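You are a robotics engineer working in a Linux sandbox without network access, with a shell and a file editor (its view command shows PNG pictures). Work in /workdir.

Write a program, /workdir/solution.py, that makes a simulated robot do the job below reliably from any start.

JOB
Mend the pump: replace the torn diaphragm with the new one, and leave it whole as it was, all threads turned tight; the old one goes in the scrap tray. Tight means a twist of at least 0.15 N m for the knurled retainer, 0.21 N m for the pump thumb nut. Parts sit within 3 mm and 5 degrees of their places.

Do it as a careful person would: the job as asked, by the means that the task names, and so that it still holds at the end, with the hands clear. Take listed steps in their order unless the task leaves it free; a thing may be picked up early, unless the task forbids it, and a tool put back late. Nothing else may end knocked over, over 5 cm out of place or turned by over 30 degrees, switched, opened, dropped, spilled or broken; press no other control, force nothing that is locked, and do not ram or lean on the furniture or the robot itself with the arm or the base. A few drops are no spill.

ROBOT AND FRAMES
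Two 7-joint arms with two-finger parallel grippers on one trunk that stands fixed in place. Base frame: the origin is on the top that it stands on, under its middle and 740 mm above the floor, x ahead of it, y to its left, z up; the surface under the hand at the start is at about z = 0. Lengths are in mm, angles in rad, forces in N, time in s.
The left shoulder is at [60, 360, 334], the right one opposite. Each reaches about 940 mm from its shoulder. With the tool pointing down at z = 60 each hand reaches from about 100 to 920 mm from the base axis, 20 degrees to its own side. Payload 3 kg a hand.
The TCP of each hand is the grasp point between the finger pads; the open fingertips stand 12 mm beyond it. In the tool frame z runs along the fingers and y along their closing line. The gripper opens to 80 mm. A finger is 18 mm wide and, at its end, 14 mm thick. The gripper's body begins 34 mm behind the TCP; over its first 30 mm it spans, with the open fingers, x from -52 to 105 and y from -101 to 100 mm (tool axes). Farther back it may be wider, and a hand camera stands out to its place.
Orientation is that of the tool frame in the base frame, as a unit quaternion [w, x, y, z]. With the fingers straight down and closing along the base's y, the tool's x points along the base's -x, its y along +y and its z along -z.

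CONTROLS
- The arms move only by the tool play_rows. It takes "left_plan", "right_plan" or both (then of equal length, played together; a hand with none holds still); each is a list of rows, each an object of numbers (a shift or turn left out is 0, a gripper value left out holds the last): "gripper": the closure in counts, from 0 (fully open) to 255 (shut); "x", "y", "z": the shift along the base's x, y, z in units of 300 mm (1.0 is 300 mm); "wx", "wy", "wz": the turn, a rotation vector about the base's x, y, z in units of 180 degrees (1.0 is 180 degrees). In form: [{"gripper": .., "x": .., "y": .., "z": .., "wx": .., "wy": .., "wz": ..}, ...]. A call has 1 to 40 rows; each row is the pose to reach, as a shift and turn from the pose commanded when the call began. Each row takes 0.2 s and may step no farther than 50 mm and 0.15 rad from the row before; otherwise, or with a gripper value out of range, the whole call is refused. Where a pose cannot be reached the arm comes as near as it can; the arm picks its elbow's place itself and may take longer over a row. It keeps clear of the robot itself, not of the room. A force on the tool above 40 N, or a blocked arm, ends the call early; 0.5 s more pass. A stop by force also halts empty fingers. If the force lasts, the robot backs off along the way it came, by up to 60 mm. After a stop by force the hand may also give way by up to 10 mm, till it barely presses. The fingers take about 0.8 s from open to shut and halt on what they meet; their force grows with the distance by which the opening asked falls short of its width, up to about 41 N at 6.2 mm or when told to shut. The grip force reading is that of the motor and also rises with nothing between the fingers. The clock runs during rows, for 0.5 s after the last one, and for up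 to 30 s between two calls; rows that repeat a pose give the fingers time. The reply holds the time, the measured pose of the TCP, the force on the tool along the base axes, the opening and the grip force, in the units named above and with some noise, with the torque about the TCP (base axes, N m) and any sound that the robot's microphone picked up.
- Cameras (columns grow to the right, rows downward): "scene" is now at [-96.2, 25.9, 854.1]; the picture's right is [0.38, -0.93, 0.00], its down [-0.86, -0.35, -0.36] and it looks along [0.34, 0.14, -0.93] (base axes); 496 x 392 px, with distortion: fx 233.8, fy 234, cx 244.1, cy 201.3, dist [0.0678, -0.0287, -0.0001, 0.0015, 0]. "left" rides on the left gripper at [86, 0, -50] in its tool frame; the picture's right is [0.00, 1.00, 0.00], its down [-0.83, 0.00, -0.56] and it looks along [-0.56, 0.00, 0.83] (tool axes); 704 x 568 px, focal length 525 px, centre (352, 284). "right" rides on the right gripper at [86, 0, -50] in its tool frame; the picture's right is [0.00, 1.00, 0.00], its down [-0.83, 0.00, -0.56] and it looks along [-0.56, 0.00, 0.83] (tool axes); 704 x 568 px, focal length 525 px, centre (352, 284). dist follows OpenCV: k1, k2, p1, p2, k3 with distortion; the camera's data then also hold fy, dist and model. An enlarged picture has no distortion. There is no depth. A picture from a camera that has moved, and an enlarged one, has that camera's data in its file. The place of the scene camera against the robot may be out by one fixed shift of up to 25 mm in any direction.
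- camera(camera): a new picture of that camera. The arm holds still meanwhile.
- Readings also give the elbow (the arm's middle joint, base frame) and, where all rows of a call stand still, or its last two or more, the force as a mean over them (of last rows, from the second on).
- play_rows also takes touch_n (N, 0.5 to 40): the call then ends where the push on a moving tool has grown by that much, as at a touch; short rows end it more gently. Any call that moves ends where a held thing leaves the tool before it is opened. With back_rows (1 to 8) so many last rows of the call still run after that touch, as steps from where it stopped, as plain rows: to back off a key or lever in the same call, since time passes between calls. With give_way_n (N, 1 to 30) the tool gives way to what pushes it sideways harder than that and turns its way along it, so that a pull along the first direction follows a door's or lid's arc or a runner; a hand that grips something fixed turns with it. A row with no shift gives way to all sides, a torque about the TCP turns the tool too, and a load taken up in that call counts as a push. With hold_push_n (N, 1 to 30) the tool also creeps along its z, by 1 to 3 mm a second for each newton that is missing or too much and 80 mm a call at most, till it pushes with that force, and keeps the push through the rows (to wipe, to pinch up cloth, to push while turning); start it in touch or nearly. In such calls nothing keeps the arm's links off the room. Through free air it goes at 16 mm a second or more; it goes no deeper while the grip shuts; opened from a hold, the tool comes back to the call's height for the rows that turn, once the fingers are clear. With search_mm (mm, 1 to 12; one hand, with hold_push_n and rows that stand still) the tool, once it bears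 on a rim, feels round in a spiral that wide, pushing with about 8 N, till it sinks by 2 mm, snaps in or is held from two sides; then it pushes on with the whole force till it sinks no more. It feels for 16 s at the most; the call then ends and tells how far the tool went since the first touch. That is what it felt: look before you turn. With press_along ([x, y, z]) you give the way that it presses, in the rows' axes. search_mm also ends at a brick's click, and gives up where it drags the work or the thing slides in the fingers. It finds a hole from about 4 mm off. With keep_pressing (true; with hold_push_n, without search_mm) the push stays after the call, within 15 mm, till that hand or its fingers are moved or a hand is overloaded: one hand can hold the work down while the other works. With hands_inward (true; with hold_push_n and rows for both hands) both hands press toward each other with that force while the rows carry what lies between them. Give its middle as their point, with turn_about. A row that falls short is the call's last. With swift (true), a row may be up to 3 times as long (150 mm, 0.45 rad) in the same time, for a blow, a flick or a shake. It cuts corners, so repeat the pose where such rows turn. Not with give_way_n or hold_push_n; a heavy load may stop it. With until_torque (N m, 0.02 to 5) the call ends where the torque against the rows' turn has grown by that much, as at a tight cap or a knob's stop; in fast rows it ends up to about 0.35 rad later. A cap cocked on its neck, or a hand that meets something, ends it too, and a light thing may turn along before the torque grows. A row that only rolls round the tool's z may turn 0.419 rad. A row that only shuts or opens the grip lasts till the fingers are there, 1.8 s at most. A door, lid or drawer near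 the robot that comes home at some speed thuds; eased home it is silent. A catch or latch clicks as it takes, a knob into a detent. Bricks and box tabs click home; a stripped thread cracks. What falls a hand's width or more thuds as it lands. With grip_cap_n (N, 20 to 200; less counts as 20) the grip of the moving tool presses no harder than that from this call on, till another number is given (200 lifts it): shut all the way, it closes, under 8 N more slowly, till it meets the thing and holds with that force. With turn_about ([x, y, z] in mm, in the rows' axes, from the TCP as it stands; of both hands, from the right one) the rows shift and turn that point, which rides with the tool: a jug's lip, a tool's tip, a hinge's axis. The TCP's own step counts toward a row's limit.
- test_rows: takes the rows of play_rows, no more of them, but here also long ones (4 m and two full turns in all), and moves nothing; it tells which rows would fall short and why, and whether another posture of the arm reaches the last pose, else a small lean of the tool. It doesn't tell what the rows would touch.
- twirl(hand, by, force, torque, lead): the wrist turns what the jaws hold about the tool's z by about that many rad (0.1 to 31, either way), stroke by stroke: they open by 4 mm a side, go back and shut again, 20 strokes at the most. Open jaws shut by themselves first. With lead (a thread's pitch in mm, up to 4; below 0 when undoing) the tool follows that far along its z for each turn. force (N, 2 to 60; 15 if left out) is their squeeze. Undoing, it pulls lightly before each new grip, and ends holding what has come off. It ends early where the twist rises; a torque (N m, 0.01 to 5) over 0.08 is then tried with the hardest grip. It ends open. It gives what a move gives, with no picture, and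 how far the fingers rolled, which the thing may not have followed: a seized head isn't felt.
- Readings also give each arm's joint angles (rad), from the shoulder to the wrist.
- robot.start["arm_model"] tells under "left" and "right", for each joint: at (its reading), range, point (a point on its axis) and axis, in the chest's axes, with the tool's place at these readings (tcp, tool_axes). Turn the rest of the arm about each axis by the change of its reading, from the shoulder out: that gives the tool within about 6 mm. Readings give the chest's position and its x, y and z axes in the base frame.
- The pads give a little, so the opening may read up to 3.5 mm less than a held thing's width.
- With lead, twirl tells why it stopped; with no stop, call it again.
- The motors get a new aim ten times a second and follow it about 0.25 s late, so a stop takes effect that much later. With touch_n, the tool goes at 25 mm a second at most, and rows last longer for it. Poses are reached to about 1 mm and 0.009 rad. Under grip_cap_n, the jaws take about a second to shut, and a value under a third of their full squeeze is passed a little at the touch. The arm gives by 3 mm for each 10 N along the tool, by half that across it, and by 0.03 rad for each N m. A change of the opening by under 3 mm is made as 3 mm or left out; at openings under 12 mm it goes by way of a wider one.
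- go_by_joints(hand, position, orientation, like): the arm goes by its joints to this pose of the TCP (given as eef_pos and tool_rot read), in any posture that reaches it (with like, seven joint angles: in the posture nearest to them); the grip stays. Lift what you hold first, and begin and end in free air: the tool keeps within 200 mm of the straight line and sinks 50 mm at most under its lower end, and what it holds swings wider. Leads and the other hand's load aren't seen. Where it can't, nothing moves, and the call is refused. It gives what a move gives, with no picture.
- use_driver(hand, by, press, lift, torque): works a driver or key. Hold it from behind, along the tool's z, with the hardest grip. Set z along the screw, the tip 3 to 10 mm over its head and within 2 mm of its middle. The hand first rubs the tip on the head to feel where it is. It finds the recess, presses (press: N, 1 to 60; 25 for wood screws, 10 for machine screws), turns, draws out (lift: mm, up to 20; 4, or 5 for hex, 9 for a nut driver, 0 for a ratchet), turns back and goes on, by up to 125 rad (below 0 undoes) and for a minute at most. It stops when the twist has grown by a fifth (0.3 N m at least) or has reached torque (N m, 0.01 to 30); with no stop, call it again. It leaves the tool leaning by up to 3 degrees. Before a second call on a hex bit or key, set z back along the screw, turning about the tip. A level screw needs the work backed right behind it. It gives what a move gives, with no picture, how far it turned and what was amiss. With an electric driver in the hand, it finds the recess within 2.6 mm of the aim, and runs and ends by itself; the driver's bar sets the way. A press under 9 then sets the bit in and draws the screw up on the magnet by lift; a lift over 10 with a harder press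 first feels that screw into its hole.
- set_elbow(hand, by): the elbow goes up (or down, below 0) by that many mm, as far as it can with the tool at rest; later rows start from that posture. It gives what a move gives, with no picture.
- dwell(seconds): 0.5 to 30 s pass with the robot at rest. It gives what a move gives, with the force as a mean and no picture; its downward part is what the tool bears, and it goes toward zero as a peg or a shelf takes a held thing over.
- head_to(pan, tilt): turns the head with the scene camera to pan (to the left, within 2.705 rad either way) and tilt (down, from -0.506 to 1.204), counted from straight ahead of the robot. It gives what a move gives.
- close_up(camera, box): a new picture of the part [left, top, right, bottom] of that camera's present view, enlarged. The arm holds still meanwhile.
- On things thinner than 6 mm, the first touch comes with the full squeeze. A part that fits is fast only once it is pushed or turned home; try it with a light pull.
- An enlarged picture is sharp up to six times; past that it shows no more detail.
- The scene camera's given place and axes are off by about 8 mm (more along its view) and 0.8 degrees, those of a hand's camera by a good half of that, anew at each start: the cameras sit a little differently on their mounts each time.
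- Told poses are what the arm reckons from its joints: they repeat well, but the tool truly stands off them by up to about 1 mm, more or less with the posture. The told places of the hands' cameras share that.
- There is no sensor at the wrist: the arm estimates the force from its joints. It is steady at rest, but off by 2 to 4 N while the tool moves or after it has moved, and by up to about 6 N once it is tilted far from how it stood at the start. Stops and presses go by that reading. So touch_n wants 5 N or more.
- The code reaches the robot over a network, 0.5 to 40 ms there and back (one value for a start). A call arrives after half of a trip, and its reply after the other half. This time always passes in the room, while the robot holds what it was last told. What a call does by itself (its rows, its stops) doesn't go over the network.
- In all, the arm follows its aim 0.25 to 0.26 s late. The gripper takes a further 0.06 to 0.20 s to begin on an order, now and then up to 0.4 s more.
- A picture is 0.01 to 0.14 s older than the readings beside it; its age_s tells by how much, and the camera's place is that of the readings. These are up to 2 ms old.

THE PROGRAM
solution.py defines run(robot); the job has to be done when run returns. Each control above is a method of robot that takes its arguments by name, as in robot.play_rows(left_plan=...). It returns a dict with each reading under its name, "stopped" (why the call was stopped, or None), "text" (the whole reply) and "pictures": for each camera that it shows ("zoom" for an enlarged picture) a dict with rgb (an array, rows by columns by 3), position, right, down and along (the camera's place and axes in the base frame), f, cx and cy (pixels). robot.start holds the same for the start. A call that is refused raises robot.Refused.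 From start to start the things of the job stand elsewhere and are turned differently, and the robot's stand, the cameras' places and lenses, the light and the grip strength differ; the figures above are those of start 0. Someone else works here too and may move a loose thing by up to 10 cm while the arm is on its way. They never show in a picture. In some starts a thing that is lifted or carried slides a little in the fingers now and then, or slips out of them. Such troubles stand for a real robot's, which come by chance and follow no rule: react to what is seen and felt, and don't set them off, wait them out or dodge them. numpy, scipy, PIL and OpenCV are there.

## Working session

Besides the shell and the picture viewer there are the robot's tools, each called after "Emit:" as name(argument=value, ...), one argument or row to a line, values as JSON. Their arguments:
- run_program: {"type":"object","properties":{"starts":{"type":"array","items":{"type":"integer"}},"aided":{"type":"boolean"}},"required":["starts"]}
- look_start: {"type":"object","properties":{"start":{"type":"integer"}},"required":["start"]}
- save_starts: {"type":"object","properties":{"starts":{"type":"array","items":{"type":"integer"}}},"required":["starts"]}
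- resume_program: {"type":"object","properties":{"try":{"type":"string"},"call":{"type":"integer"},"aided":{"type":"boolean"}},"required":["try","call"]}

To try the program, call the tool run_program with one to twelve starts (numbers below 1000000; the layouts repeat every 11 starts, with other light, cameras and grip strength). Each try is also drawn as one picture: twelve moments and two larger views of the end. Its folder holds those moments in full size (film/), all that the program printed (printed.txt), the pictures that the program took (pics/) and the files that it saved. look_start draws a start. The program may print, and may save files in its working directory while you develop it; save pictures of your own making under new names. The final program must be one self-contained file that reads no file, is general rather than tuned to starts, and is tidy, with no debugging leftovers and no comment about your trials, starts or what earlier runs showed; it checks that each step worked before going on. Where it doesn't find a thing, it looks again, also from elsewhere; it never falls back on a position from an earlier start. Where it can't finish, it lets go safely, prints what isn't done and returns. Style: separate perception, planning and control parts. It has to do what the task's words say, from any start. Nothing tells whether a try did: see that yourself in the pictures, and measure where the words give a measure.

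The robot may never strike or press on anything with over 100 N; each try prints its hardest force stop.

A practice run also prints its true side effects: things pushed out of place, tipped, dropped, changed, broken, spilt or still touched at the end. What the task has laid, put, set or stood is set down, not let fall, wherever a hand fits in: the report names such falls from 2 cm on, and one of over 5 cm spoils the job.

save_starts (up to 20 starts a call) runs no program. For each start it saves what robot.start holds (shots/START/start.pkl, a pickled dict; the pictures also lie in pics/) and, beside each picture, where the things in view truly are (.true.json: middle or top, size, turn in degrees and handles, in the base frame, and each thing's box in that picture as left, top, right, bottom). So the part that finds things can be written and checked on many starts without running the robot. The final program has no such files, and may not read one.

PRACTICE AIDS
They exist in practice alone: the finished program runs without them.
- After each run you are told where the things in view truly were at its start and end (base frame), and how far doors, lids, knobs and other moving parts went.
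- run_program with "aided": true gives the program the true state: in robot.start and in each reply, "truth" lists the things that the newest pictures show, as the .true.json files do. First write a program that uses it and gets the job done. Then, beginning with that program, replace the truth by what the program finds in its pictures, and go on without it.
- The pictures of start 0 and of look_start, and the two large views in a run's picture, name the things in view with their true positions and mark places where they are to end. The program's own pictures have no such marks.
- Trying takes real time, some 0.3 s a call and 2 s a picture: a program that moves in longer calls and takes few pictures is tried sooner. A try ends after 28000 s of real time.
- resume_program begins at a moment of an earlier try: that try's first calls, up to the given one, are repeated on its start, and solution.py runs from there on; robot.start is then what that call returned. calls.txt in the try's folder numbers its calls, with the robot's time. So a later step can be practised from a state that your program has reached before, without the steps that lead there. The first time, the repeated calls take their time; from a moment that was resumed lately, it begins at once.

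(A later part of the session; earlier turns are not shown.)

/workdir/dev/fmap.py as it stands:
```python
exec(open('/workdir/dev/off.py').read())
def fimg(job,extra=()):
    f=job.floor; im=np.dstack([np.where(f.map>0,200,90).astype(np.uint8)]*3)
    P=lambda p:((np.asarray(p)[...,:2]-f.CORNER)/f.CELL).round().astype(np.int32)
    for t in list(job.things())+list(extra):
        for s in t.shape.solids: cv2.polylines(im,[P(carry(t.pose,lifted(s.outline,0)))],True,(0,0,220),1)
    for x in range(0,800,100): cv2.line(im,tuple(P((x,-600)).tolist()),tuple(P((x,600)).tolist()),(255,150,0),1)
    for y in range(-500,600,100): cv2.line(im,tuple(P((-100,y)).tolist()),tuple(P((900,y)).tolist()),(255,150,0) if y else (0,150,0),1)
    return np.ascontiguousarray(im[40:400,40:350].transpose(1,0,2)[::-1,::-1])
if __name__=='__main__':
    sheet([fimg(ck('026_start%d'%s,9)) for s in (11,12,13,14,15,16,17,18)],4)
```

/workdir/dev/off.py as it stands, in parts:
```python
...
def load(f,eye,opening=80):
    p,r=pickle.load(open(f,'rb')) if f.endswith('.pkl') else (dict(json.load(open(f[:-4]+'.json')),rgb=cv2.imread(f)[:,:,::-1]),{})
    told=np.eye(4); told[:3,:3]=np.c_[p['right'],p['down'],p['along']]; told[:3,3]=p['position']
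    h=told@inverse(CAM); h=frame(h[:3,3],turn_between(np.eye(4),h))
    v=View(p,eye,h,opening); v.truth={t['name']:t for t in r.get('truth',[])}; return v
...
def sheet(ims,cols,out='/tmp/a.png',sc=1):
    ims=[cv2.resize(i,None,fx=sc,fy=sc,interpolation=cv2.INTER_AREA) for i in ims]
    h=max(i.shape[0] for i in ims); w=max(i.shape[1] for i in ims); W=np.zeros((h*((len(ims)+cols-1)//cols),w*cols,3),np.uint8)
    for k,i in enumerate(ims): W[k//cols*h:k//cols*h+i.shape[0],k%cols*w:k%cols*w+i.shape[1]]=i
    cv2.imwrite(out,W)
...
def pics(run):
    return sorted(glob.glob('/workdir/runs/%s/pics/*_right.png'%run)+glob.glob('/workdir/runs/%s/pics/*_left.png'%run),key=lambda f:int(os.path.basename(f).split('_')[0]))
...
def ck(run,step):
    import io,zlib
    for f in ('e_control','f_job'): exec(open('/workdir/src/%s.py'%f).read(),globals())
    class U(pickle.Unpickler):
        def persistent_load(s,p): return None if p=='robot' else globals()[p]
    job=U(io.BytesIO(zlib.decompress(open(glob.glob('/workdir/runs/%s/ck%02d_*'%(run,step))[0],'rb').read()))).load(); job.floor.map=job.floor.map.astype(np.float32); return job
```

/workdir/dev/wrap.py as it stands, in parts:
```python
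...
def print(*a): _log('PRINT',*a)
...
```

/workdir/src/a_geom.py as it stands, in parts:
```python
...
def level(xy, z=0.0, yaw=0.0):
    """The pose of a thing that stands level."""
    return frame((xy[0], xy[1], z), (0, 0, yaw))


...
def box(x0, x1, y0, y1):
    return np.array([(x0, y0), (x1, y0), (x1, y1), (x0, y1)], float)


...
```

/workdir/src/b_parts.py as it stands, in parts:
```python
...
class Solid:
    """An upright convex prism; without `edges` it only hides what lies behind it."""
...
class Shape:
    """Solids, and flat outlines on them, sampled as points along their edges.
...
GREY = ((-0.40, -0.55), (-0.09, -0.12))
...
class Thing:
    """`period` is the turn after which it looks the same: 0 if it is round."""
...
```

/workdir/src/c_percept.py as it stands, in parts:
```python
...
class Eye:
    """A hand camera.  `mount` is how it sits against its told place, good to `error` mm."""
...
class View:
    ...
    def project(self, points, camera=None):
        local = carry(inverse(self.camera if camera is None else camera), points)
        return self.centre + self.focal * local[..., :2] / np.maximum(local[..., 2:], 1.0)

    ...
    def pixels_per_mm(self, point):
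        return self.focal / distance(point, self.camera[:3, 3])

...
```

```bash
cd /workdir; sed -n 320,410p runs/026_start11/log.txt | grep -v "camera" | cut -c1-200 | head -50; grep -n -B6 -A6 "out of reach" runs/026_start20/log.txt | grep -v "seek_near\|camera" | cut -c1-400
```

```text
  534.8 STEP 9 fetch the new diaphragm cpu 35
  536.0    #224 play r 2  [162.8 -48.7 184.4] y-154.1 t0.2 F [-0.5, 2.1, -1.6] Tz 0.09 w 64.2   
  540.0    #226 play r 17  [399.8 -429.8 329.4] y-180.0 t0.1 F [-0.7, 1.3, 2.2] Tz 0.17 w 64.2   [-0.286, -0.637, 0.079, 2.677, 0.052, 1.098, -0.248]
  545.0    #228 play l 21  [330.5 609.9 334.0] y60.4 t0.3 F [2.3, 0.0, -0.2] Tz 0.07 w 80.1   [-0.026, -0.709, -0.649, 2.594, -0.436, 1.18, -2.461]
  546.4    #229 play l 4  [330.5 609.9 330.0] y45.5 t0.2 F [0.4, -0.1, 0.3] Tz 0.13 w 80.1   
  546.4    seek_near new diaphragm [231.4 510.3 20.0] y0.0 t0.0 sup 0.50 n 141
  546.4    seek_near new diaphragm [229.4 508.6 20.0] y0.0 t0.0 sup 0.83 n 142
  546.4    seek_near new diaphragm [230.7 510.7 20.0] y0.0 t0.0 sup 0.50 n 141
  546.4    seek_near new diaphragm [229.4 508.6 20.0] y0.0 t0.0 sup 0.73 n 142
  546.4    seek_near new diaphragm [230.2 508.7 20.0] y0.0 t0.0 sup 0.46 n 142
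  546.4  find new diaphragm [228.4 507.2 20.0] y0.0 t0.0 TRUTH [223.0 505.0 20.0] y-86 t0 [ -0.    0.7 -10. ]
  546.4 pick_up_close new diaphragm
  547.9    #231 play l 1  [330.5 609.9 330.0] y45.5 t0.3 F [0.5, -0.1, 0.1] Tz 0.13 w 80.1   
  552.8    #233 play l 21  [302.8 650.1 334.2] y-159.1 t0.3 F [-0.8, -0.2, -0.5] Tz 0.04 w 80.1   [-0.578, -0.55, -0.272, 2.587, -0.161, 1.089, -0.374]
  555.3    #234 play l 10  [297.0 658.1 189.5] y-128.3 t0.3 F [0.3, 0.3, -0.8] Tz 0.03 w 80.1   
  558.0    #235 go_b l 0  [305.2 717.7 158.9] y-42.3 t25.9 F [-1.3, 0.8, -0.3] Tz 0.08 w 80.1   [-1.03, -0.026, 0.204, 2.702, 1.36, 0.12, 0.248]
  560.6    #236 go_b l 0  [225.9 564.8 96.8] y49.5 t1.5 F [1.1, -0.2, 0.0] Tz -0.01 w 80.1   [-1.449, 0.197, 0.698, 2.632, 2.726, -0.38, 0.494]
  562.0    #238 play l 4  [270.1 544.2 74.6] y64.1 t0.5 F [-0.6, 0.5, -0.4] Tz -0.08 w 80.1   
  564.0    #240 play l 7  [269.8 544.3 74.2] y18.3 t0.7 F [1.2, -0.4, -1.3] Tz -0.08 w 80.1   
  565.4    #242 play l 4  [240.1 518.2 51.5] y41.5 t0.9 F [0.5, 0.9, 0.0] Tz 0.0 w 80.1   
  565.4    seek_near new diaphragm None
  565.4    seek_near new diaphragm None
  565.4    seek_near new diaphragm [231.5 508.1 20.0] y0.0 t0.0 sup 0.49 n 140
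  565.4    seek_near new diaphragm [229.2 508.4 20.0] y0.0 t0.0 sup 0.60 n 138
  565.4 PRINT Trouble: the views of the new diaphragm do not agree.
  565.4 recover new diaphragm
  566.8    #244 play l 2  [240.1 518.1 51.5] y41.3 t0.9 F [0.7, 0.7, 0.1] Tz -0.01 w 80.1   
  568.3    #245 play l 5  [226.3 565.9 95.7] y49.8 t1.5 F [0.4, -0.7, -2.2] Tz -0.14 w 80.1   
  569.8    #246 go_b l 0  [238.6 663.1 110.6] y14.8 t17.0 F [-0.1, 0.9, -0.5] Tz 0.1 w 80.1   [-1.36, 0.115, 0.578, 2.655, 2.178, -0.185, 0.4]
  571.2    #247 go_b l 0  [282.9 713.2 143.5] y-23.1 t24.9 F [0.0, 1.1, 1.0] Tz -0.1 w 80.1   [-1.365, 0.019, 0.555, 2.691, 1.597, 0.021, 0.332]
  572.7    #248 go_b l 0  [322.6 712.0 171.7] y-61.0 t24.4 F [-0.5, 0.5, 1.0] Tz 0.02 w 80.1   [-1.089, -0.072, 0.25, 2.716, 1.08, 0.22, 0.206]
  574.2    #249 go_b l 0  [329.6 682.4 184.2] y-97.0 t15.4 F [0.2, 0.2, -0.7] Tz 0.15 w 80.1   [-1.005, -0.161, 0.136, 2.744, 0.539, 0.419, 0.098]
  575.7    #250 go_b l 0  [297.0 658.1 189.2] y-128.6 t0.1 F [-0.3, -0.3, -0.5] Tz 0.02 w 80.1   [-0.88, -0.248, -0.019, 2.77, -0.01, 0.62, 0.009]
  575.7 locate new diaphragm
  580.0    #252 play l 18  [271.2 507.2 356.1] y-179.8 t34.2 F [1.1, -0.8, -1.4] Tz -0.08 w 80.1   [-0.593, -0.581, 0.155, 2.541, -0.182, 1.712, -0.459]
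  580.0    seek_near new diaphragm [220.0 506.9 20.0] y0.0 t0.0 sup 0.85 n 111
  580.0    seek_near new diaphragm [219.6 506.4 8.0] y0.0 t0.0 sup 0.83 n 114
  580.0    seek_near new diaphragm [219.6 505.8 0.0] y0.0 t0.0 sup 0.72 n 114
  580.0  find new diaphragm [220.0 506.9 20.0] y0.0 t0.0 TRUTH [223.0 505.0 20.0] y-86 t0 [ -0.    0.7 -10. ]
  580.0 pick_up_close new diaphragm
  581.1    #254 play l 1  [271.3 507.2 356.1] y-179.8 t34.2 F [1.1, -1.0, -1.5] Tz -0.09 w 80.1   
  585.4    #256 play l 18  [296.0 658.3 189.9] y-128.2 t0.3 F [-0.3, 0.3, 0.0] Tz -0.03 w 80.1   [-0.862, -0.253, -0.044, 2.77, -0.009, 0.623, 0.007]
  588.0    #257 go_b l 0  [305.4 718.0 159.2] y-42.1 t26.1 F [1.3, 0.5, 0.6] Tz 0.08 w 80.1   [-1.0, -0.024, 0.178, 2.7, 1.37, 0.112, 0.241]
  590.5    #258 go_b l 0  [225.8 564.9 96.9] y49.7 t1.4 F [0.6, -0.4, -1.0] Tz 0.0 w 80.1   [-1.426, 0.192, 0.668, 2.63, 2.747, -0.377, 0.471]
  592.0    #260 play l 4  [261.1 544.3 74.4] y65.4 t0.8 F [0.0, -1.2, -0.4] Tz 0.05 w 80.1   
  594.0    #262 play l 7  [260.8 544.3 74.3] y19.5 t0.9 F [0.1, 0.1, -0.2] Tz 0.06 w 80.1   
  595.4    #264 play l 4  [231.1 518.1 51.3] y42.5 t1.7 F [1.1, -1.2, -1.3] Tz -0.1 w 80.1   
  595.4    seek_near new diaphragm [227.1 510.6 20.0] y0.0 t0.0 sup 0.50 n 139
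  595.4    seek_near new diaphragm [229.0 511.3 20.0] y0.0 t0.0 sup 0.53 n 139
  595.4    seek_near new diaphragm [230.6 508.2 20.0] y0.0 t0.0 sup 0.53 n 139
358-  559.0    #251 go_b l 0  [296.5 657.9 189.0] y-128.6 t0.1 F [2.3, 0.2, -1.0] Tz 0.13 w 50.8   [-0.88, -0.248, -0.023, 2.768, -0.007, 0.623, 0.003]
359-  559.0 park new diaphragm
360-  563.0    #253 play l 17  [399.9 250.3 340.2] y-180.0 t0.1 F [0.2, 1.3, -2.3] Tz -0.07 w 50.8   [-0.234, -0.688, 0.49, 2.616, 0.328, 1.173, 0.026]
361-  568.0    #255 play l 21  [289.9 -61.3 185.3] y87.9 t1.4 F [0.0, 0.4, -0.6] Tz 0.09 w 50.8   [-0.796, -0.091, 1.874, 2.468, 0.162, 0.632, -0.658]
362-  572.8    #256 play l 21  [288.7 -100.0 185.1] y-74.1 t3.4 F [-0.5, 1.3, 0.5] Tz -0.03 w 50.8   [-1.248, -0.199, 2.358, 2.292, 0.185, 0.775, -3.456]
363-  575.2    #257 play l 8  [287.1 -104.6 102.4] y-89.3 t4.0 F [0.4, 1.7, -1.0] Tz 0.01 w 50.8   
364:  576.1    #258 play l 5  [286.6 -103.0 87.2] y-89.3 t3.9 F [0.6, 1.5, 1.6] Tz 0.01 w 50.8  ['left hand out of reach, approached as far as the arm can: row 2 (row 2: joint 3, 7 at its end (1 is at the shoulder); short by 18.0 mm and 0.017 rad)'] 
365:  576.1 PRINT Trouble: the left arm did not get there: out of reach.
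366-  576.1 recover new diaphragm
367-  578.2    #259 play l 8  [286.7 -102.9 184.2] y-89.3 t4.1 F [-0.4, 0.0, -0.3] Tz 0.02 w 50.8   
368-  578.2 park new diaphragm
369-  578.2    #260 test left hand would fall short: row 7, 8, 9 (row 7: joint 3, 7 at its end (1 is at the shoulder); short by 21.0 mm and 0.017 rad; another posture of the arm reaches the last 
370-  580.8    #262 play l 10  [290.5 -103.8 101.0] y-67.4 t3.5 F [-1.7, -0.1, -0.5] Tz 0.05 w 50.8   
371-  582.3    #263 play l 5  [288.7 -99.9 35.6] y-67.5 t3.5 F [-0.9, 0.7, 0.0] Tz -0.04 w 50.8   
```

```bash
cd /workdir; sed -n '/STEP 11/,$p' runs/026_start15/log.txt | grep -v "seek_near\|camera" | sed -e 's/F \[[^]]*\] Tz [-0-9.]* //' -e 's/  */ /g' | cut -c1-210 | head -48
```

```text
 639.4 STEP 11 fit the retainer cpu 37
 639.4 pick_up retainer
 644.5 #293 play r 21 [591.2 -149.5 95.0] y-89.7 t0.1 w 64.3 [-0.494, 0.686, 0.874, 2.087, -0.794, 0.744, -0.682]
 645.2 #294 play r 1 [591.2 -149.8 95.2] y-89.7 t0.1 w 64.3 
 646.3 #295 play r 1 [591.1 -149.8 95.2] y-89.7 t0.1 w 40.3 
 646.3 expect retainer [591.6 -150.0 0.0] y-89.8 t0.0 TRUTH [592.0 -151.0 0.0] y-53 t0 
 647.7 #297 play r 4 [591.5 -150.0 44.5] y-89.7 t0.3 w 40.3 
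 651.2 #298 play r 15 t [591.4 -150.1 15.2] y-89.6 t0.1 w 40.3 
 652.3 #299 play r 1 [591.6 -150.3 14.8] y-89.7 t0.1 w 18.2 
 652.3 PRINT Trouble: the fingers shut to 18 mm, not 26 mm.
 652.3 recover retainer
 653.6 #300 play r 2 [591.5 -150.2 14.7] y-89.7 t0.1 w 40.3 
 656.8 #301 play r 13 [591.2 -150.1 184.5] y-89.7 t0.3 w 40.3 [-0.646, 0.527, 1.072, 2.1, -0.613, 0.871, -0.791]
 656.8 review_pump retainer
 660.9 #303 play r 18 [235.3 130.3 178.7] y-33.8 t0.0 w 40.3 [-0.885, -0.291, 2.117, 2.306, 0.38, 0.719, -1.593]
 660.9 locate retainer
 666.1 #306 play r 19 [589.5 -158.7 357.6] y-103.0 t25.6 w 40.3 [-1.634, -0.489, 1.908, 1.717, 0.07, 1.477, -1.096]
 666.1 find retainer [578.8 -88.2 0.0] y-89.8 t0.0 TRUTH [577.0 -89.0 0.0] y-51 t0 [ -1. 2.1 -13.8]
 666.1 pick_up retainer
 669.9 #309 play r 15 [578.7 -111.6 91.5] y-89.5 t17.4 w 40.3 [-2.047, -0.578, 2.452, 2.119, 1.087, 0.712, -1.969]
 670.6 #310 play r 1 [578.8 -111.6 91.6] y-89.5 t17.2 w 40.3 
 670.6 expect retainer [577.3 -88.3 0.0] y-89.8 t0.0 TRUTH [577.0 -89.0 0.0] y-51 t0 
 671.6 #312 play r 4 [579.9 -104.3 79.7] y-89.7 t17.4 w 40.3 stopped in row 3 (right hand): the arm was blocked (forearm on something outside); the com ['the right forearm leant on something, up to 15 N'] 
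 671.6 PRINT Trouble: the right arm did not get there: stopped in row 3 (right hand): the arm was blocked (forearm on something outside); the commanded pose is now the measured one.
 671.6 recover retainer
 672.9 #313 play r 2 [578.8 -104.0 80.0] y-89.7 t17.4 w 62.2 ['the right forearm leant on something, up to 5 N'] 
 675.2 #314 play r 9 [578.5 -104.9 184.2] y-89.7 t17.4 w 62.2 
 675.2 review_pump retainer
 679.4 #316 play r 18 [234.5 130.5 178.5] y-33.4 t0.2 w 62.2 [-1.134, -0.209, 2.368, 2.316, 0.234, 0.688, -1.497]
 679.4 locate retainer
 684.5 #319 play r 19 [574.5 -97.3 357.7] y-103.2 t25.5 w 62.2 [-1.707, -0.466, 2.096, 1.623, 0.042, 1.545, -0.963]
 684.5 find retainer [578.5 -88.4 0.0] y-89.8 t0.0 TRUTH [577.0 -89.0 0.0] y-51 t0 [ -1. 2.1 -13.8]
 684.5 pick_up retainer
 689.3 #322 play r 20 [578.3 -111.9 91.4] y-89.8 t17.4 w 62.2 [-2.026, -0.59, 2.426, 2.115, 1.1, 0.731, -1.969]
 690.6 #323 play r 1 [578.3 -111.9 91.3] y-90.0 t17.4 w 40.3 
 690.6 expect retainer [577.0 -87.8 0.0] y-89.8 t0.0 TRUTH [577.0 -89.0 0.0] y-51 t0 
 691.7 #325 play r 4 [577.1 -104.0 79.3] y-90.0 t17.4 w 40.3 stopped in row 3 (right hand): the arm was blocked (forearm on something outside); the com ['the right forearm leant on something, up to 21 N'] 
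 691.7 PRINT Trouble: the right arm did not get there: stopped in row 3 (right hand): the arm was blocked (forearm on something outside); the commanded pose is now the measured one.
 691.7 recover retainer
 692.8 #326 play r 2 [577.0 -104.0 79.3] y-89.8 t17.4 w 62.2 
 695.1 #327 play r 9 [577.0 -104.2 183.9] y-89.8 t17.4 w 62.2 
 695.1 review_pump retainer
 699.2 #329 play r 18 [235.8 130.3 178.4] y-33.0 t0.2 w 62.2 [-1.18, -0.202, 2.412, 2.316, 0.209, 0.684, -1.489]
 699.2 locate retainer
 704.4 #332 play r 19 [574.9 -96.4 356.8] y-103.2 t25.8 w 62.2 [-1.728, -0.461, 2.122, 1.616, 0.03, 1.55, -0.955]
 704.4 find retainer [578.4 -88.3 0.0] y-89.8 t0.0 TRUTH [577.0 -89.0 0.0] y-51 t0 [ -1. 2.1 -13.8]
 704.4 pick_up retainer
 708.9 #335 play r 19 [578.8 -112.3 91.2] y-89.7 t17.5 w 62.2 [-2.037, -0.586, 2.436, 2.115, 1.094, 0.728, -1.972]
```

```bash
cd /workdir; cat > /tmp/q.py <<'E'
import re,sys,numpy as np
for s in range(11,22):
    out=[]
    for l in open('/workdir/runs/026_start%d/log.txt'%s):
        m=re.search(r'STEP (\d+)',l)
        if m: out.append('|%s'%m.group(1))
        m=re.search(r'play r.*\[((?:[-0-9.]+, ){6}[-0-9.]+)\]',l)
        if m:
            q=eval(m.group(1)); 
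            if abs(q[2])>0.7: out.append('%.1f/%.1f'%(q[2],q[1]))
    print(s,' '.join(out)[:330])
E
python3 /tmp/q.py; ls runs/025_start11 | head -30; grep -n -i "moved\|trouble" runs/026_start1[27]/log.txt | cut -c1-160
```

```text
11 |0 |1 |2 0.8/0.3 0.7/0.5 0.7/-0.1 |3 1.0/0.3 |4 1.1/0.4 0.7/0.4 |5 2.0/-0.4 |6 1.0/0.4 |7 2.1/-0.4 2.3/-0.6 2.3/-0.6 2.3/-0.6 2.3/-0.6 2.3/-0.6 2.3/-0.6 2.3/-0.6 2.3/-0.6 2.3/-0.6 2.3/-0.6 2.3/-0.6 2.3/-0.6 2.3/-0.6 2.3/-0.6 2.3/-0.6 2.3/-0.6 2.3/-0.6 2.3/-0.6 2.3/-0.6 2.3/-0.6 2.3/-0.6 2.2/-0.6 2.2/-0.6 2.3/-0.6 2.3/-0.6 2.3/-0
12 |0 |1 |2 |3 |4 |5 |6 0.7/0.1 |7 |8 |9 |10 |11 |12 |13 |14 |15 |16 |17 |18 |19 |20
13 |0 |1 |2 |3 |4 |5 |6 |7 |8 0.9/-0.4 |9 |10 |11 |12 |13 |14 |15 |16 |17 |18 |19 |20
14 |0 |1 |2 0.8/0.1 0.8/0.3 0.8/0.3 0.7/0.3 0.7/0.3 0.7/0.3 0.7/0.3 0.7/0.3 0.7/0.3 0.7/0.3 0.7/0.3 0.7/0.3 0.7/0.3 0.7/0.2 |3 1.5/-0.0 0.8/0.2 |4 1.7/-0.2 0.9/0.2 |5 |6 1.8/-0.2 |7 1.3/0.2 0.9/0.4 0.9/0.4 0.9/0.4 0.9/0.4 0.9/0.4 0.9/0.4 0.9/0.4 0.9/0.4 0.9/0.4 0.9/0.4 0.9/0.4 0.9/0.4 0.9/0.4 0.9/0.4 0.9/0.4 0.9/0.4 0.9/0.4 0.9/0.4
15 |0 0.8/0.6 |1 1.6/0.6 1.3/0.6 1.3/0.6 1.3/0.6 1.3/0.6 1.3/0.6 1.3/0.6 1.3/0.6 1.3/0.6 1.3/0.6 1.3/0.6 1.3/0.6 1.3/0.6 1.3/0.6 1.4/0.2 |2 1.2/0.4 1.0/0.6 1.0/0.6 1.0/0.6 1.0/0.6 1.0/0.6 1.0/0.6 1.0/0.5 1.0/0.5 1.0/0.5 1.0/0.5 1.0/0.5 1.0/0.5 1.0/0.5 1.8/0.2 |3 1.7/-0.5 2.2/-0.3 |4 1.8/-0.5 2.1/-0.2 |5 1.8/-0.5 0.8/0.4 |6 1.9/-0.5
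16 |0 |1 |2 0.7/0.2 |3 |4 0.8/0.2 |5 |6 0.9/0.3 |7 0.9/0.3 0.7/0.5 0.7/0.5 0.7/0.5 0.7/0.5 0.7/0.5 0.7/0.5 0.7/0.5 0.7/0.5 0.7/0.5 0.7/0.5 0.7/0.5 0.7/0.5 0.7/0.5 0.7/0.5 0.7/0.5 0.7/0.5 0.7/0.5 0.7/0.5 0.7/0.5 0.7/0.5 0.7/0.5 0.7/0.5 0.7/0.5 0.7/0.5 0.7/0.5 0.7/0.4 |8 0.9/0.3 1.0/-0.7 |9 |10 |11 |12 |13 |14 |15 |16 |17 |18 |19 |20
17 |0 |1 |2 |3 |4 1.1/0.1 0.7/0.1 |5 |6 2.0/-0.2 0.9/0.7 |7 1.2/0.3 0.9/0.5 0.9/0.5 0.9/0.5 0.9/0.5 0.9/0.5 0.9/0.5 0.9/0.5 0.9/0.5 0.9/0.5 0.9/0.5 0.9/0.5 0.9/0.5 0.9/0.5 0.9/0.5 0.9/0.5 0.9/0.5 0.9/0.5 0.9/0.4 0.9/0.5 0.9/0.5 0.9/0.4 0.9/0.5 0.9/0.5 0.9/0.4 0.9/0.4 0.9/0.4 0.9/0.5 |8 2.1/-0.2 2.3/0.5 |9 2.2/1.3 |10 1.6/0.9 1.3/1.
18 |0 |1 |2 0.7/0.1 |3 |4 0.9/0.1 |5 |6 1.0/0.1 |7 0.9/0.1 0.7/0.4 0.7/0.4 0.7/0.4 0.7/0.4 0.7/0.4 0.7/0.4 0.7/0.4 0.7/0.4 0.7/0.4 0.7/0.4 0.7/0.4 0.7/0.4 0.7/0.4 0.7/0.4 0.7/0.4 0.7/0.4 0.7/0.4 0.7/0.4 0.7/0.4 0.7/0.4 0.7/0.4 0.7/0.4 0.7/0.4 0.7/0.4 0.7/0.4 0.7/0.4 |8 0.9/0.2 0.9/-0.6 |9 |10 |11 0.7/0.3 |12 0.8/0.1 0.9/0.1 0.8/0.1
19 |0 |1 |2 |3 |4 |5 |6 0.9/0.2 |7 0.9/0.2 |8 0.8/0.2 0.8/-0.4 |9 |10 |11 |12 0.7/0.2 |13 0.7/0.2 |14 |15 |16 0.7/0.3 0.7/0.4 0.7/0.4 0.7/0.4 0.7/0.4 0.7/0.2 |17 0.7/0.1 0.7/0.1 |18 |19 |20
20 |0 |1 |2 |3 |4 |5 |6 0.7/0.2 |7 0.7/0.2 |8 0.7/0.3 |9 |10 |11 |12 0.7/0.2 |13 0.7/0.3 |14 0.8/0.3 |15 |16 0.8/-0.3 0.8/0.5 0.8/0.5 0.8/0.5 0.8/0.4 0.8/0.5 0.8/0.5 0.8/0.5 0.8/0.5 0.8/0.5 0.8/0.5 0.8/0.5 0.8/0.5 0.8/0.5 0.7/0.5 0.8/0.3 |17 0.8/0.1 0.8/0.2 0.8/0.2 0.8/0.2 0.8/0.2 0.8/0.2 0.8/0.2 0.8/0.2 0.8/0.2 0.8/0.2 0.8/0.2 0.8
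21 |0 |1 1.1/-1.1 1.4/0.3 1.8/0.4 2.5/0.7 1.9/0.8 1.9/1.2 1.9/0.6 1.9/0.5 2.2/0.8 2.6/1.3 2.2/1.4 2.1/1.4 2.3/0.7 2.3/0.7 2.4/0.7 2.8/1.0 1.7/0.7 1.7/1.0 1.8/0.5 1.8/0.6 1.7/0.9 1.9/0.4 2.1/0.6 1.4/0.1
calls.txt
ck01_34.bin
ck02_66.bin
ck03_98.bin
ck04_114.bin
ck05_130.bin
ck06_146.bin
ck07_162.bin
ck08_231.bin
ck09_249.bin
film
film.png
log.txt
pics
printed.txt
solution.py
runs/026_start17/log.txt:539:  860.7 PRINT Trouble: the fingers shut to 40 mm, not 48 mm.
```

```bash
cd /workdir; ls runs/026_start15/film; python3 - <<'E'
import cv2,glob
fs=sorted(glob.glob('/workdir/runs/026_start15/film/*'))
print([cv2.imread(f).shape for f in fs][-3:])
E
cat runs/026_start15/printed.txt | head -30; cat shots/4/pics/*scene.true.json | python3 -c "
import json,sys
d=json.load(sys.stdin)
for t in (d if isinstance(d,list) else d.get('things',d)): print({k:v for k,v in t.items() if k in('name','centre','top','size','yaw','foot_top_z')})
"
```

```text
00_0s.png
01_40s.png
02_64s.png
03_101s.png
04_134s.png
05_174s.png
06_218s.png
07_276s.png
08_343s.png
09_479s.png
10_592s.png
11_720s.png
[(400, 640, 3), (400, 640, 3), (400, 640, 3)]
{'name': 'pump body', 'centre': [112.0, 191.0, 71.0], 'size': [220.0, 110.0, 142.0], 'yaw': -150.0, 'foot_top_z': [0.0, 142.0]}
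{'name': 'new diaphragm', 'centre': [182.0, 499.0, 22.0], 'size': [52.0, 52.0, 4.0], 'yaw': -94.0, 'foot_top_z': [20.0, 24.0]}
{'name': 'chamber plate', 'centre': [151.0, 214.0, 90.0], 'size': [112.0, 56.0, 16.0], 'yaw': -150.0, 'foot_top_z': [82.0, 98.0]}
{'name': 'valve plate', 'centre': [151.0, 214.0, 102.0], 'size': [112.0, 48.0, 9.0], 'yaw': -150.0, 'foot_top_z': [98.0, 107.0]}
{'name': 'head gasket', 'centre': [151.0, 214.0, 109.0], 'size': [112.0, 56.0, 4.0], 'yaw': -150.0, 'foot_top_z': [107.0, 111.0]}
{'name': 'pump head', 'centre': [146.0, 223.0, 121.0], 'size': [112.0, 70.0, 20.0], 'yaw': -150.0, 'foot_top_z': [111.0, 131.0]}
{'name': 'pump thumb nut', 'centre': [189.0, 236.0, 139.0], 'size': [29.0, 29.0, 17.0], 'yaw': -150.0, 'foot_top_z': [131.0, 148.0]}
{'name': 'pump thumb nut', 'centre': [113.0, 192.0, 139.0], 'size': [29.0, 29.0, 17.0], 'yaw': -150.0, 'foot_top_z': [131.0, 148.0]}
{'name': 'pump scrap', 'top': [184.0, -112.0, 4.0], 'size': [124.0, 124.0], 'yaw': -73.0}
{'name': 'pump leaflet', 'centre': [488.0, 170.0, 133.0], 'size': [420.0, 193.0, 265.0], 'yaw': -90.0, 'foot_top_z': [0.0, 265.0]}
{'name': 'blue hose plug', 'centre': [388.0, 692.0, 15.0], 'size': [13.0, 13.0, 42.0], 'yaw': -177.0, 'foot_top_z': [8.0, 21.0]}
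{'name': 'blue hose plug', 'centre': [426.0, 692.0, 15.0], 'size': [13.0, 13.0, 42.0], 'yaw': -179.0, 'foot_top_z': [8.0, 21.0]}
{'name': 'green hose plug', 'centre': [460.0, 692.0, 15.0], 'size': [13.0, 13.0, 42.0], 'yaw': -179.0, 'foot_top_z': [8.0, 21.0]}
{'name': 'green hose plug', 'centre': [498.0, 692.0, 15.0], 'size': [13.0, 13.0, 42.0], 'yaw': 0.0, 'foot_top_z': [8.0, 21.0]}
{'name': 'sensor hose board', 'centre': [362.0, 766.0, 4.0], 'size': [215.0, 310.0, 8.0], 'yaw': -90.0, 'foot_top_z': [0.0, 8.0]}
{'name': 'blue hose', 'centre': [407.0, 784.0, 11.0]}
```

View /workdir/runs/026_start15/film.png

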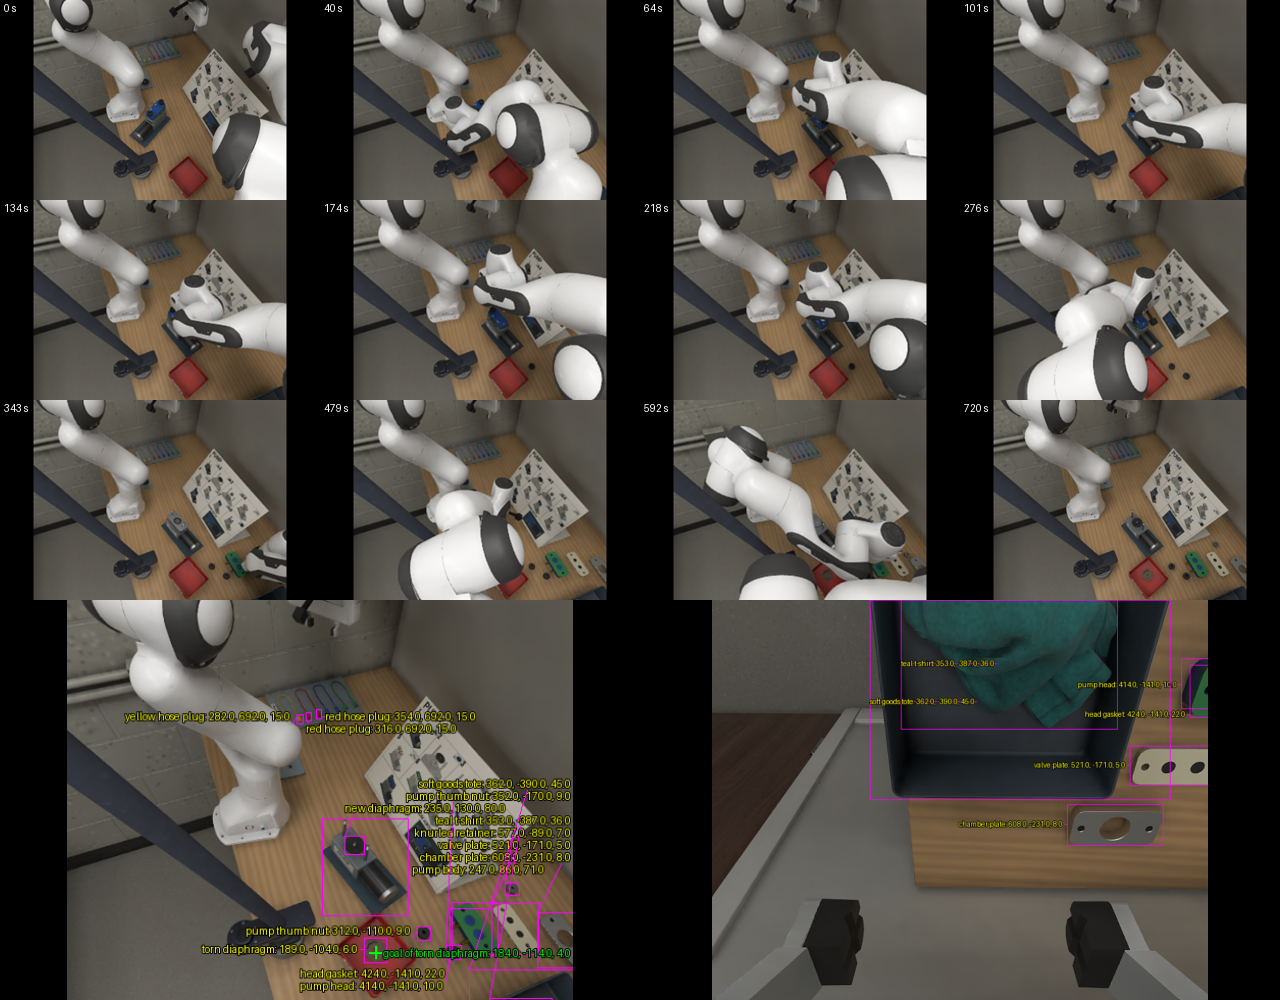

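```bash
cd /workdir; cat > /tmp/f.py <<'E'
exec(open('/workdir/dev/fmap.py').read().split("if __name__")[0])
ims=[]
for s in range(11,22):
    T={}
    for f in glob.glob('shots/%d/pics/*.true.json'%s)+glob.glob('shots/%d/pics/*.true.json'%(s-11)):
        d=json.load(open(f)); d=d if isinstance(d,list) else d.get('things',d)
        for t in d: T[t['name']]=t
    L=T.get('pump leaflet'); B=T.get('soft goods tote')
    print(s,s%11,L and (L['centre'],L['yaw'],L['size']),B and (B['centre'],B['size'],B['yaw']))
    job=ck('026_start%d'%s,9 if s!=21 else 1)
    ex=[Thing('',Shape([Solid(box(-t['size'][0]/2,t['size'][0]/2,-t['size'][1]/2,t['size'][1]/2),0,9)]),GREY,0,level(t['centre'],0,np.radians(t['yaw']))) for t in (L,B) if t]
    ims.append(fimg(job,ex))
f=pics('026_start15')
im=cv2.imread([x for x in f if not os.path.basename(x).startswith('000')][0])[::-1,::-1]
ims.append(cv2.resize(im,(360,290)))
sheet(ims,4)
E
python3 /tmp/f.py
```

```text
11 0 ([444.0, 209.0, 133.0], -76.0, [420.0, 193.0, 265.0]) None
12 1 ([478.0, 218.0, 133.0], -80.0, [420.0, 193.0, 265.0]) None
13 2 ([480.0, 223.0, 133.0], -79.0, [420.0, 193.0, 265.0]) None
14 3 ([505.0, 194.0, 133.0], -94.0, [420.0, 193.0, 265.0]) None
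15 4 ([488.0, 170.0, 133.0], -90.0, [420.0, 193.0, 265.0]) None
16 5 ([443.0, 269.0, 133.0], -84.0, [420.0, 193.0, 265.0]) None
17 6 ([485.0, 188.0, 133.0], -86.0, [420.0, 193.0, 265.0]) None
18 7 ([505.0, 159.0, 133.0], -84.0, [420.0, 193.0, 265.0]) None
19 8 ([498.0, 214.0, 133.0], -78.0, [420.0, 193.0, 265.0]) None
20 9 ([498.0, 192.0, 133.0], -87.0, [420.0, 193.0, 265.0]) None
21 10 ([457.0, 220.0, 133.0], -93.0, [420.0, 193.0, 265.0]) None
```

View /tmp/a.png

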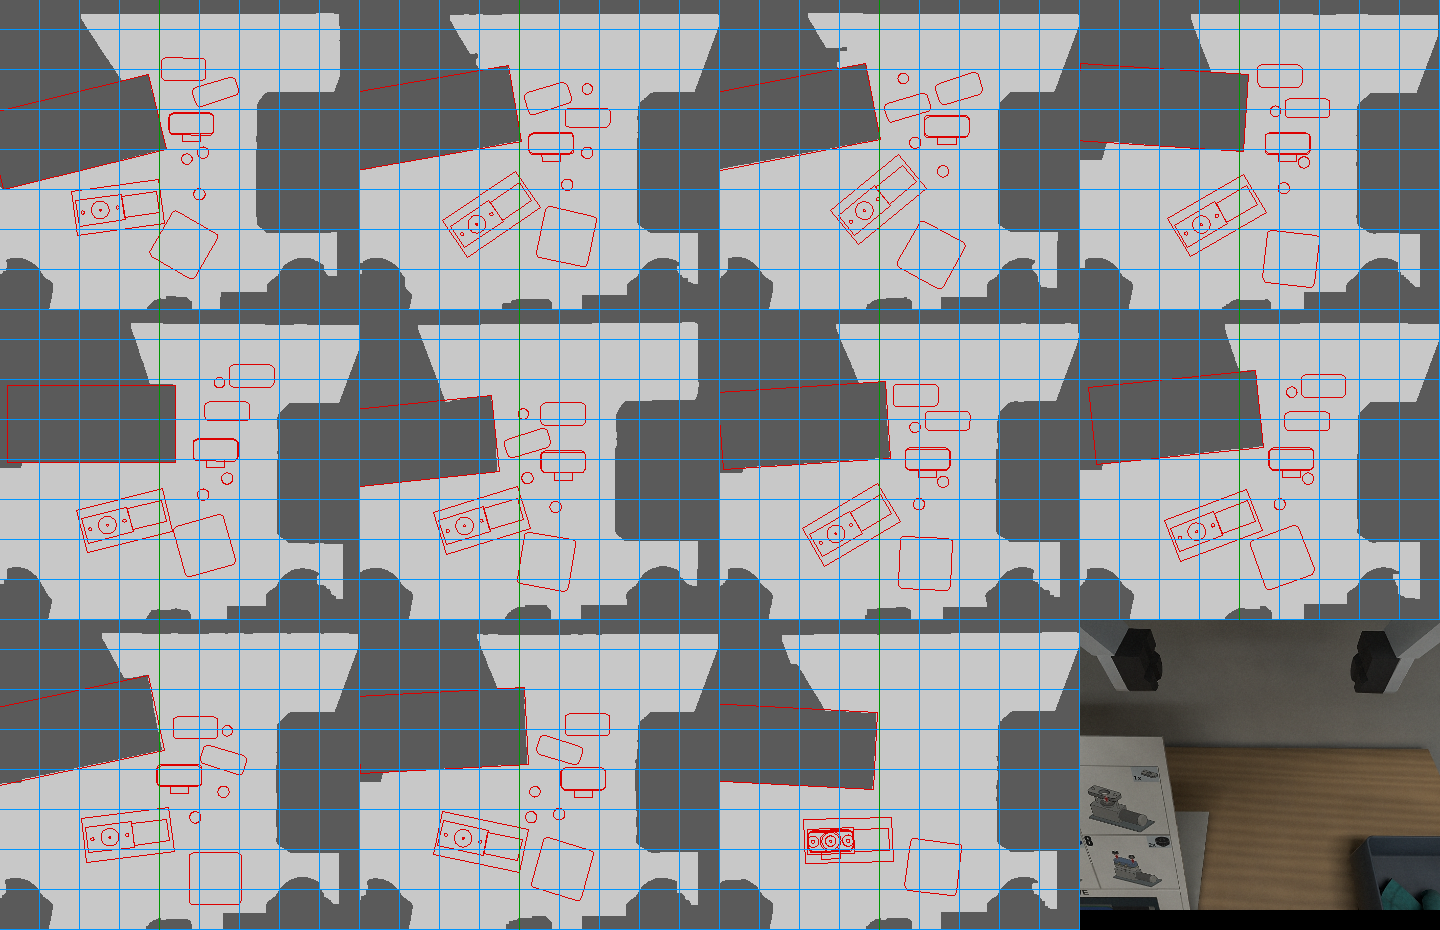

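```bash
cd /workdir; for s in 11 13 14 21 12; do echo "== $s"; grep -E " took| hold |Trouble|STEP" runs/026_start$s/log.txt | sed -e 's/ cpu.*//' -e 's/->.*//' -e 's/  */ /g' | awk '{$1="";print}' | sed -e 's/ STEP \([0-9]*\).*/\n\1:/' -e 's/ y[-0-9.]* / /' -e 's/ t0.0//' | tr -d '\n' | sed 's/\([0-9]*:\)/ |\1/g' | cut -c1-1500; echo; done; grep -B7 -A1 "slipped\|left the tool" runs/026_start14/log.txt runs/026_start21/log.txt | grep -v "seek_near\|camera" | cut -c17-200
```

```text
== 11
 |0: |1: took [0.0 0.0 -15.0] |2: took [0.0 0.0 -15.0] |3: took [-0.1 0.0 -14.0] |4: took [0.2 0.0 -4.7] |5: took [-0.1 0.0 -12.9] |6: took [0.1 0.0 -17.7] |7: took [-0.0 0.0 -15.0] |8: took [-0.0 0.0 -7.1] |9: PRINT Trouble |: the views of the new diaphragm do not agree. took [-0.6 0.0 -4.2] |10: took [0.1 0.0 -6.9] |11: took [-0.3 0.0 -15.0] |12: took [0.1 0.0 -17.1] hold [0.1 0.1 -16.8] t0.8 hold [0.2 0.2 -17.0] t1. |313: took [-0.0 0.0 -13.8] hold [-0.4 0.2 -13.2] t0.1 hold [-0.4 -0.0 -13.2] t0. |214: took [-0.1 0.0 -4.9] hold [-0.1 0.2 -4.1] t0.4 hold [-0.4 -0.1 -4.8] t1. |215: took [0.3 0.0 -14.0] hold [-0.4 0.2 -13.6] t0.2 hold [-0.4 -0.1 -13.7] t0. |316: took [0.2 0.0 -14.4] |17: took [-0.0 0.0 -15.2] |18: |19: |20: PRINT Trouble |: the right arm did not get there |: out of reach. PRINT Trouble |: the right arm did not get there |: out of reach. PRINT Trouble |: the right arm did not get there |: out of reach.

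== 13
 |0: |1: took [0.0 0.0 -15.0] |2: took [0.1 0.0 -15.0] |3: took [0.1 0.0 -13.7] |4: took [0.8 0.0 -5.0] |5: took [0.1 0.0 -13.5] |6: took [0.1 0.0 -17.0] |7: took [-0.1 0.0 -15.0] |8: took [-0.2 0.0 -6.5] |9: took [0.5 0.0 -5.6] t4. |210: took [0.2 0.0 -6.7] |11: took [0.1 0.0 -15.4] |12: took [-0.2 0.0 -17.3] hold [0.2 0.4 -17.4] t0.4 hold [0.3 0.7 -17.1] t0. |613: took [-0.3 0.0 -13.2] hold [0.1 0.7 -18.8] t0.1 hold [-0.1 0.7 -19.0] t0. |214: took [0.4 0.0 -5.1] hold [1.0 0.7 -5.1] t1.0 hold [1.0 0.6 -5.5] t1. |815: took [0.4 0.0 -13.6] hold [1.3 0.5 -13.5] t0.4 hold [1.1 0.4 -13.5] t0. |316: took [0.4 0.0 -14.4] |17: took [-0.2 0.0 -14.6] |18: |19: |20:

== 14
 |0: |1: took [0.0 0.0 -15.0] |2: took [0.0 0.0 -15.0] |3: took [-0.0 0.0 -14.1] |4: took [0.1 0.0 -4.3] |5: took [0.1 0.0 -13.7] |6: took [0.0 0.0 -17.6] |7: took [0.0 0.0 -15.0] PRINT Trouble |: the retainer slipped out of the fingers. took [0.0 0.0 -15.0] |8: took [-0.4 0.0 -6.5] |9: took [0.1 0.0 -4.9] |10: took [-0.0 0.0 -7.3] |11: took [0.1 0.0 -14.7] PRINT Trouble |: the retainer slipped out of the fingers. took [4.2 0.0 -14.7] t17.2 PRINT Trouble |: the retainer is held askew. took [0.4 0.0 -14.5] |12: took [0.5 0.0 -17.0] hold [0.3 -0.3 -17.3] t0.7 hold [0.1 -0.6 -17.4] t1. |013: took [-0.4 0.0 -13.3] hold [-0.5 -0.4 -12.9] t0.5 hold [-0.7 -0.8 -12.9] t0. |414: took [-0.4 0.0 -4.8] hold [-0.6 -0.6 -5.0] t0.4 hold [-0.7 -0.7 -5.3] t1. |015: took [-0.9 0.0 -13.9] hold [-1.4 -0.4 -13.8] t0.2 hold [-1.4 -0.3 -13.5] t0. |316: took [0.1 0.0 -14.9] |17: took [-0.1 0.0 -14.8] |18: |19: |20:

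== 21
 |0: |1: took [0.0 0.0 -15.0] PRINT Trouble |: the thumb nut slipped out of the fingers. PRINT Trouble |: the thumb nut is not as expected. PRINT Trouble |: the thumb nut is not as expected. PRINT Trouble |: the thumb nut is not as expected.

== 12
 |0: |1: took [0.0 0.0 -15.0] |2: took [-0.1 0.0 -15.0] |3: took [0.3 0.0 -13.6] |4: took [0.5 0.0 -4.5] |5: took [0.1 0.0 -13.5] |6: took [-0.7 0.0 -16.7] |7: took [-0.1 0.0 -15.0] |8: took [-0.4 0.0 -6.5] |9: took [0.4 0.0 -5.2] t10. |110: took [-0.3 0.0 -6.8] |11: took [-0.2 0.0 -14.6] |12: took [0.2 0.0 -17.6] hold [0.3 -0.0 -17.3] t1.0 hold [0.8 -0.3 -17.5] t2. |313: took [-0.1 0.0 -12.5] hold [-0.6 -0.3 -11.6] t0.4 hold [-0.3 -0.0 -11.7] t0. |414: took [0.4 0.0 -5.0] hold [0.2 -0.2 -4.4] t0.2 hold [0.0 -0.3 -4.9] t0. |815: took [-0.0 0.0 -14.1] hold [-0.2 -0.2 -13.6] t0.1 hold [-0.7 -0.2 -13.8] t0. |316: took [0.3 0.0 -14.8] |17: took [-0.3 0.0 -15.0] |18: |19: |20:

/log.txt-  477.6    #195 play r 1  [213.8 96.4 101.5] y-17.9 t0.2 F [1.0, 0.5, -9.6] Tz -0.01 w 25.9   
/log.txt-  481.6    #196 play r 13  [213.5 96.4 102.2] y-17.8 t0.2 F [-2.4, -3.7, 1.7] Tz -0.02 w 25.9   [0.312, 0.393, 0.864, 2.428, -0.613, 0.536, -1.15]
/log.txt-  482.3    #197 play r 1  [213.5 96.3 102.2] y-17.8 t0.2 F [-1.2, 4.7, -9.4] Tz -0.02 w 25.9   
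/log.txt-  486.2    #198 play r 13  [213.6 96.2 101.9] y-18.1 t0.3 F [-3.1, -1.0, -0.6] Tz 0.07 w 25.6   [0.325, 0.386, 0.85, 2.433, -0.6, 0.52, -1.157]
/log.txt-  486.9    #199 play r 1  [213.9 95.9 104.6] y-18.3 t0.2 F [0.8, -1.4, -1.3] Tz -0.05 w 25.6   
/log.txt-  486.9  undo None turns 0.00
/log.txt-  486.9  took [0.0 0.0 -15.0] y0.0 t0.0
/log.txt:  488.0    #200 play r 7  [214.0 96.3 146.1] y-18.4 t0.2 F [-0.8, -0.7, 0.1] Tz -0.05 w 17.6 stopped in row 4 (right hand): the held thing left the tool; the commanded pose is
/log.txt:  488.0 PRINT Trouble: the retainer slipped out of the fingers.
/log.txt-  488.0 recover retainer

/log.txt-  667.3  expect retainer [495.6 -90.0 0.0] y-89.8 t0.0 TRUTH [496.0 -89.0 0.0] y-57 t0 
/log.txt-  668.6    #313 play r 4  [495.7 -90.2 44.3] y-89.7 t0.3 F [-1.1, -1.0, 0.4] Tz -0.02 w 39.6   
/log.txt-  672.2    #314 play r 15 t [495.1 -89.9 14.5] y-89.7 t0.3 F [0.8, -1.5, 1.0] Tz 0.03 w 39.6   
/log.txt-  673.3    #315 play r 1  [495.1 -89.9 14.7] y-89.7 t0.3 F [0.8, -1.4, 1.5] Tz 0.02 w 25.9   
/log.txt-  673.3  took [0.1 0.0 -14.7] y0.0 t0.0
/log.txt:  674.9    #316 play r 13  [495.1 -90.1 101.6] y-89.7 t0.3 F [0.1, -0.1, 0.6] Tz -0.1 w 17.6 stopped in row 7 (right hand): the held thing left the tool; the commanded pose is
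/log.txt:  674.9 PRINT Trouble: the retainer slipped out of the fingers.
/log.txt-  674.9 recover retainer

/log.txt-  145.5    #55 play r 1  [221.0 78.8 154.0] y-2.4 t0.1 F [1.2, 2.4, -9.9] Tz 0.17 w 28.1   
/log.txt-  151.2    #56 play r 21  [221.0 79.1 154.1] y-2.5 t0.3 F [-2.3, -0.9, -1.1] Tz 0.01 w 28.1   [0.827, 0.082, 0.386, 2.505, -0.058, 0.565, -1.836]
/log.txt-  151.9    #57 play r 1  [221.1 78.9 157.0] y-2.5 t0.4 F [-1.2, -1.1, -0.6] Tz -0.02 w 28.1   
/log.txt-  151.9  undo None turns 0.00
/log.txt-  151.9  took [0.0 0.0 -15.0] y0.0 t0.0
/log.txt-  153.0    #58 play r 3  [220.6 79.1 185.5] y-2.5 t0.1 F [-2.5, 0.1, -1.7] Tz -0.19 w 28.1   
/log.txt-  153.0 park thumb nut
/log.txt:  158.7    #60 play r 20  [287.3 -99.2 95.5] y-89.7 t0.1 F [-1.9, -1.2, 1.0] Tz 0.16 w 19.9 stopped in row 20 (right hand): the held thing left the tool; the commanded pose is
/log.txt:  158.7 PRINT Trouble: the thumb nut slipped out of the fingers.
/log.txt-  158.7 recover thumb nut
```

```bash
cd /workdir; grep -A28 "slipped" runs/026_start14/log.txt | grep -E "slipped|find|expect|locate|take_off|review|undo" | cut -c1-170; grep -E "find|TRUTH" runs/026_start21/log.txt | tail -4 | cut -c1-170; python3 - <<'E'
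exec(open('/workdir/dev/off.py').read())
fs=[f for f in pics('026_start21') if not os.path.basename(f).startswith('000')]
print(len(fs))
T=np.array([283,-89,14.])
ims=[]
for f in fs[8:]:
    e=Eye(); v=load(f,e)
    p=v.project(T); s=v.pixels_per_mm(T)
    if 30<p[0]<674 and 30<p[1]<538:
        r=int(36*s); im=cv2.getRectSubPix(cv2.imread(f),(2*r,2*r),tuple(map(float,p)))
        ims.append(cv2.resize(im,(220,220),interpolation=cv2.INTER_CUBIC)[::-1,::-1])
print(len(ims)); sheet(ims[:12],6)
E
```

```text
  488.0 PRINT Trouble: the retainer slipped out of the fingers.
  490.5 review_pump retainer
  491.4 take_off retainer
  493.8  expect pump [213.3 95.5 0.0] y-59.9 t0.0 TRUTH [213.5 96.0 0.0] y-60 t0 
  503.6  undo None turns 0.00
  674.9 PRINT Trouble: the retainer slipped out of the fingers.
  678.1 review_pump retainer
  682.1 locate retainer
  687.5  find retainer [483.4 -91.9 0.0] y-89.7 t0.0 TRUTH [485.0 -91.0 0.0] y-58 t0 [-0.6  2.7  2.5]
  692.5  expect retainer [484.0 -92.2 0.0] y-89.7 t0.0 TRUTH [485.0 -91.0 0.0] y-58 t0 
   72.3  expect pump [220.8 122.7 0.0] y-88.4 t0.0 TRUTH [220.2 123.0 0.0] y-89 t0 
  247.9  find thumb nut [204.4 6.1 16.0] y-89.7 t0.0 TRUTH [283.0 -89.0 -5.0] y-159 t90 [-2.4 -0.4 -0.5]
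  266.2  find thumb nut [223.1 -17.6 0.0] y-89.7 t0.0 TRUTH [283.0 -89.0 -5.0] y-159 t90 [-2.4 -0.4 -0.5]
  289.5  find thumb nut [245.4 94.6 0.0] y-89.7 t0.0 TRUTH [219.0 167.0 131.0] y-89 t0 [-2.4 -0.4 -0.5]
31
18
```

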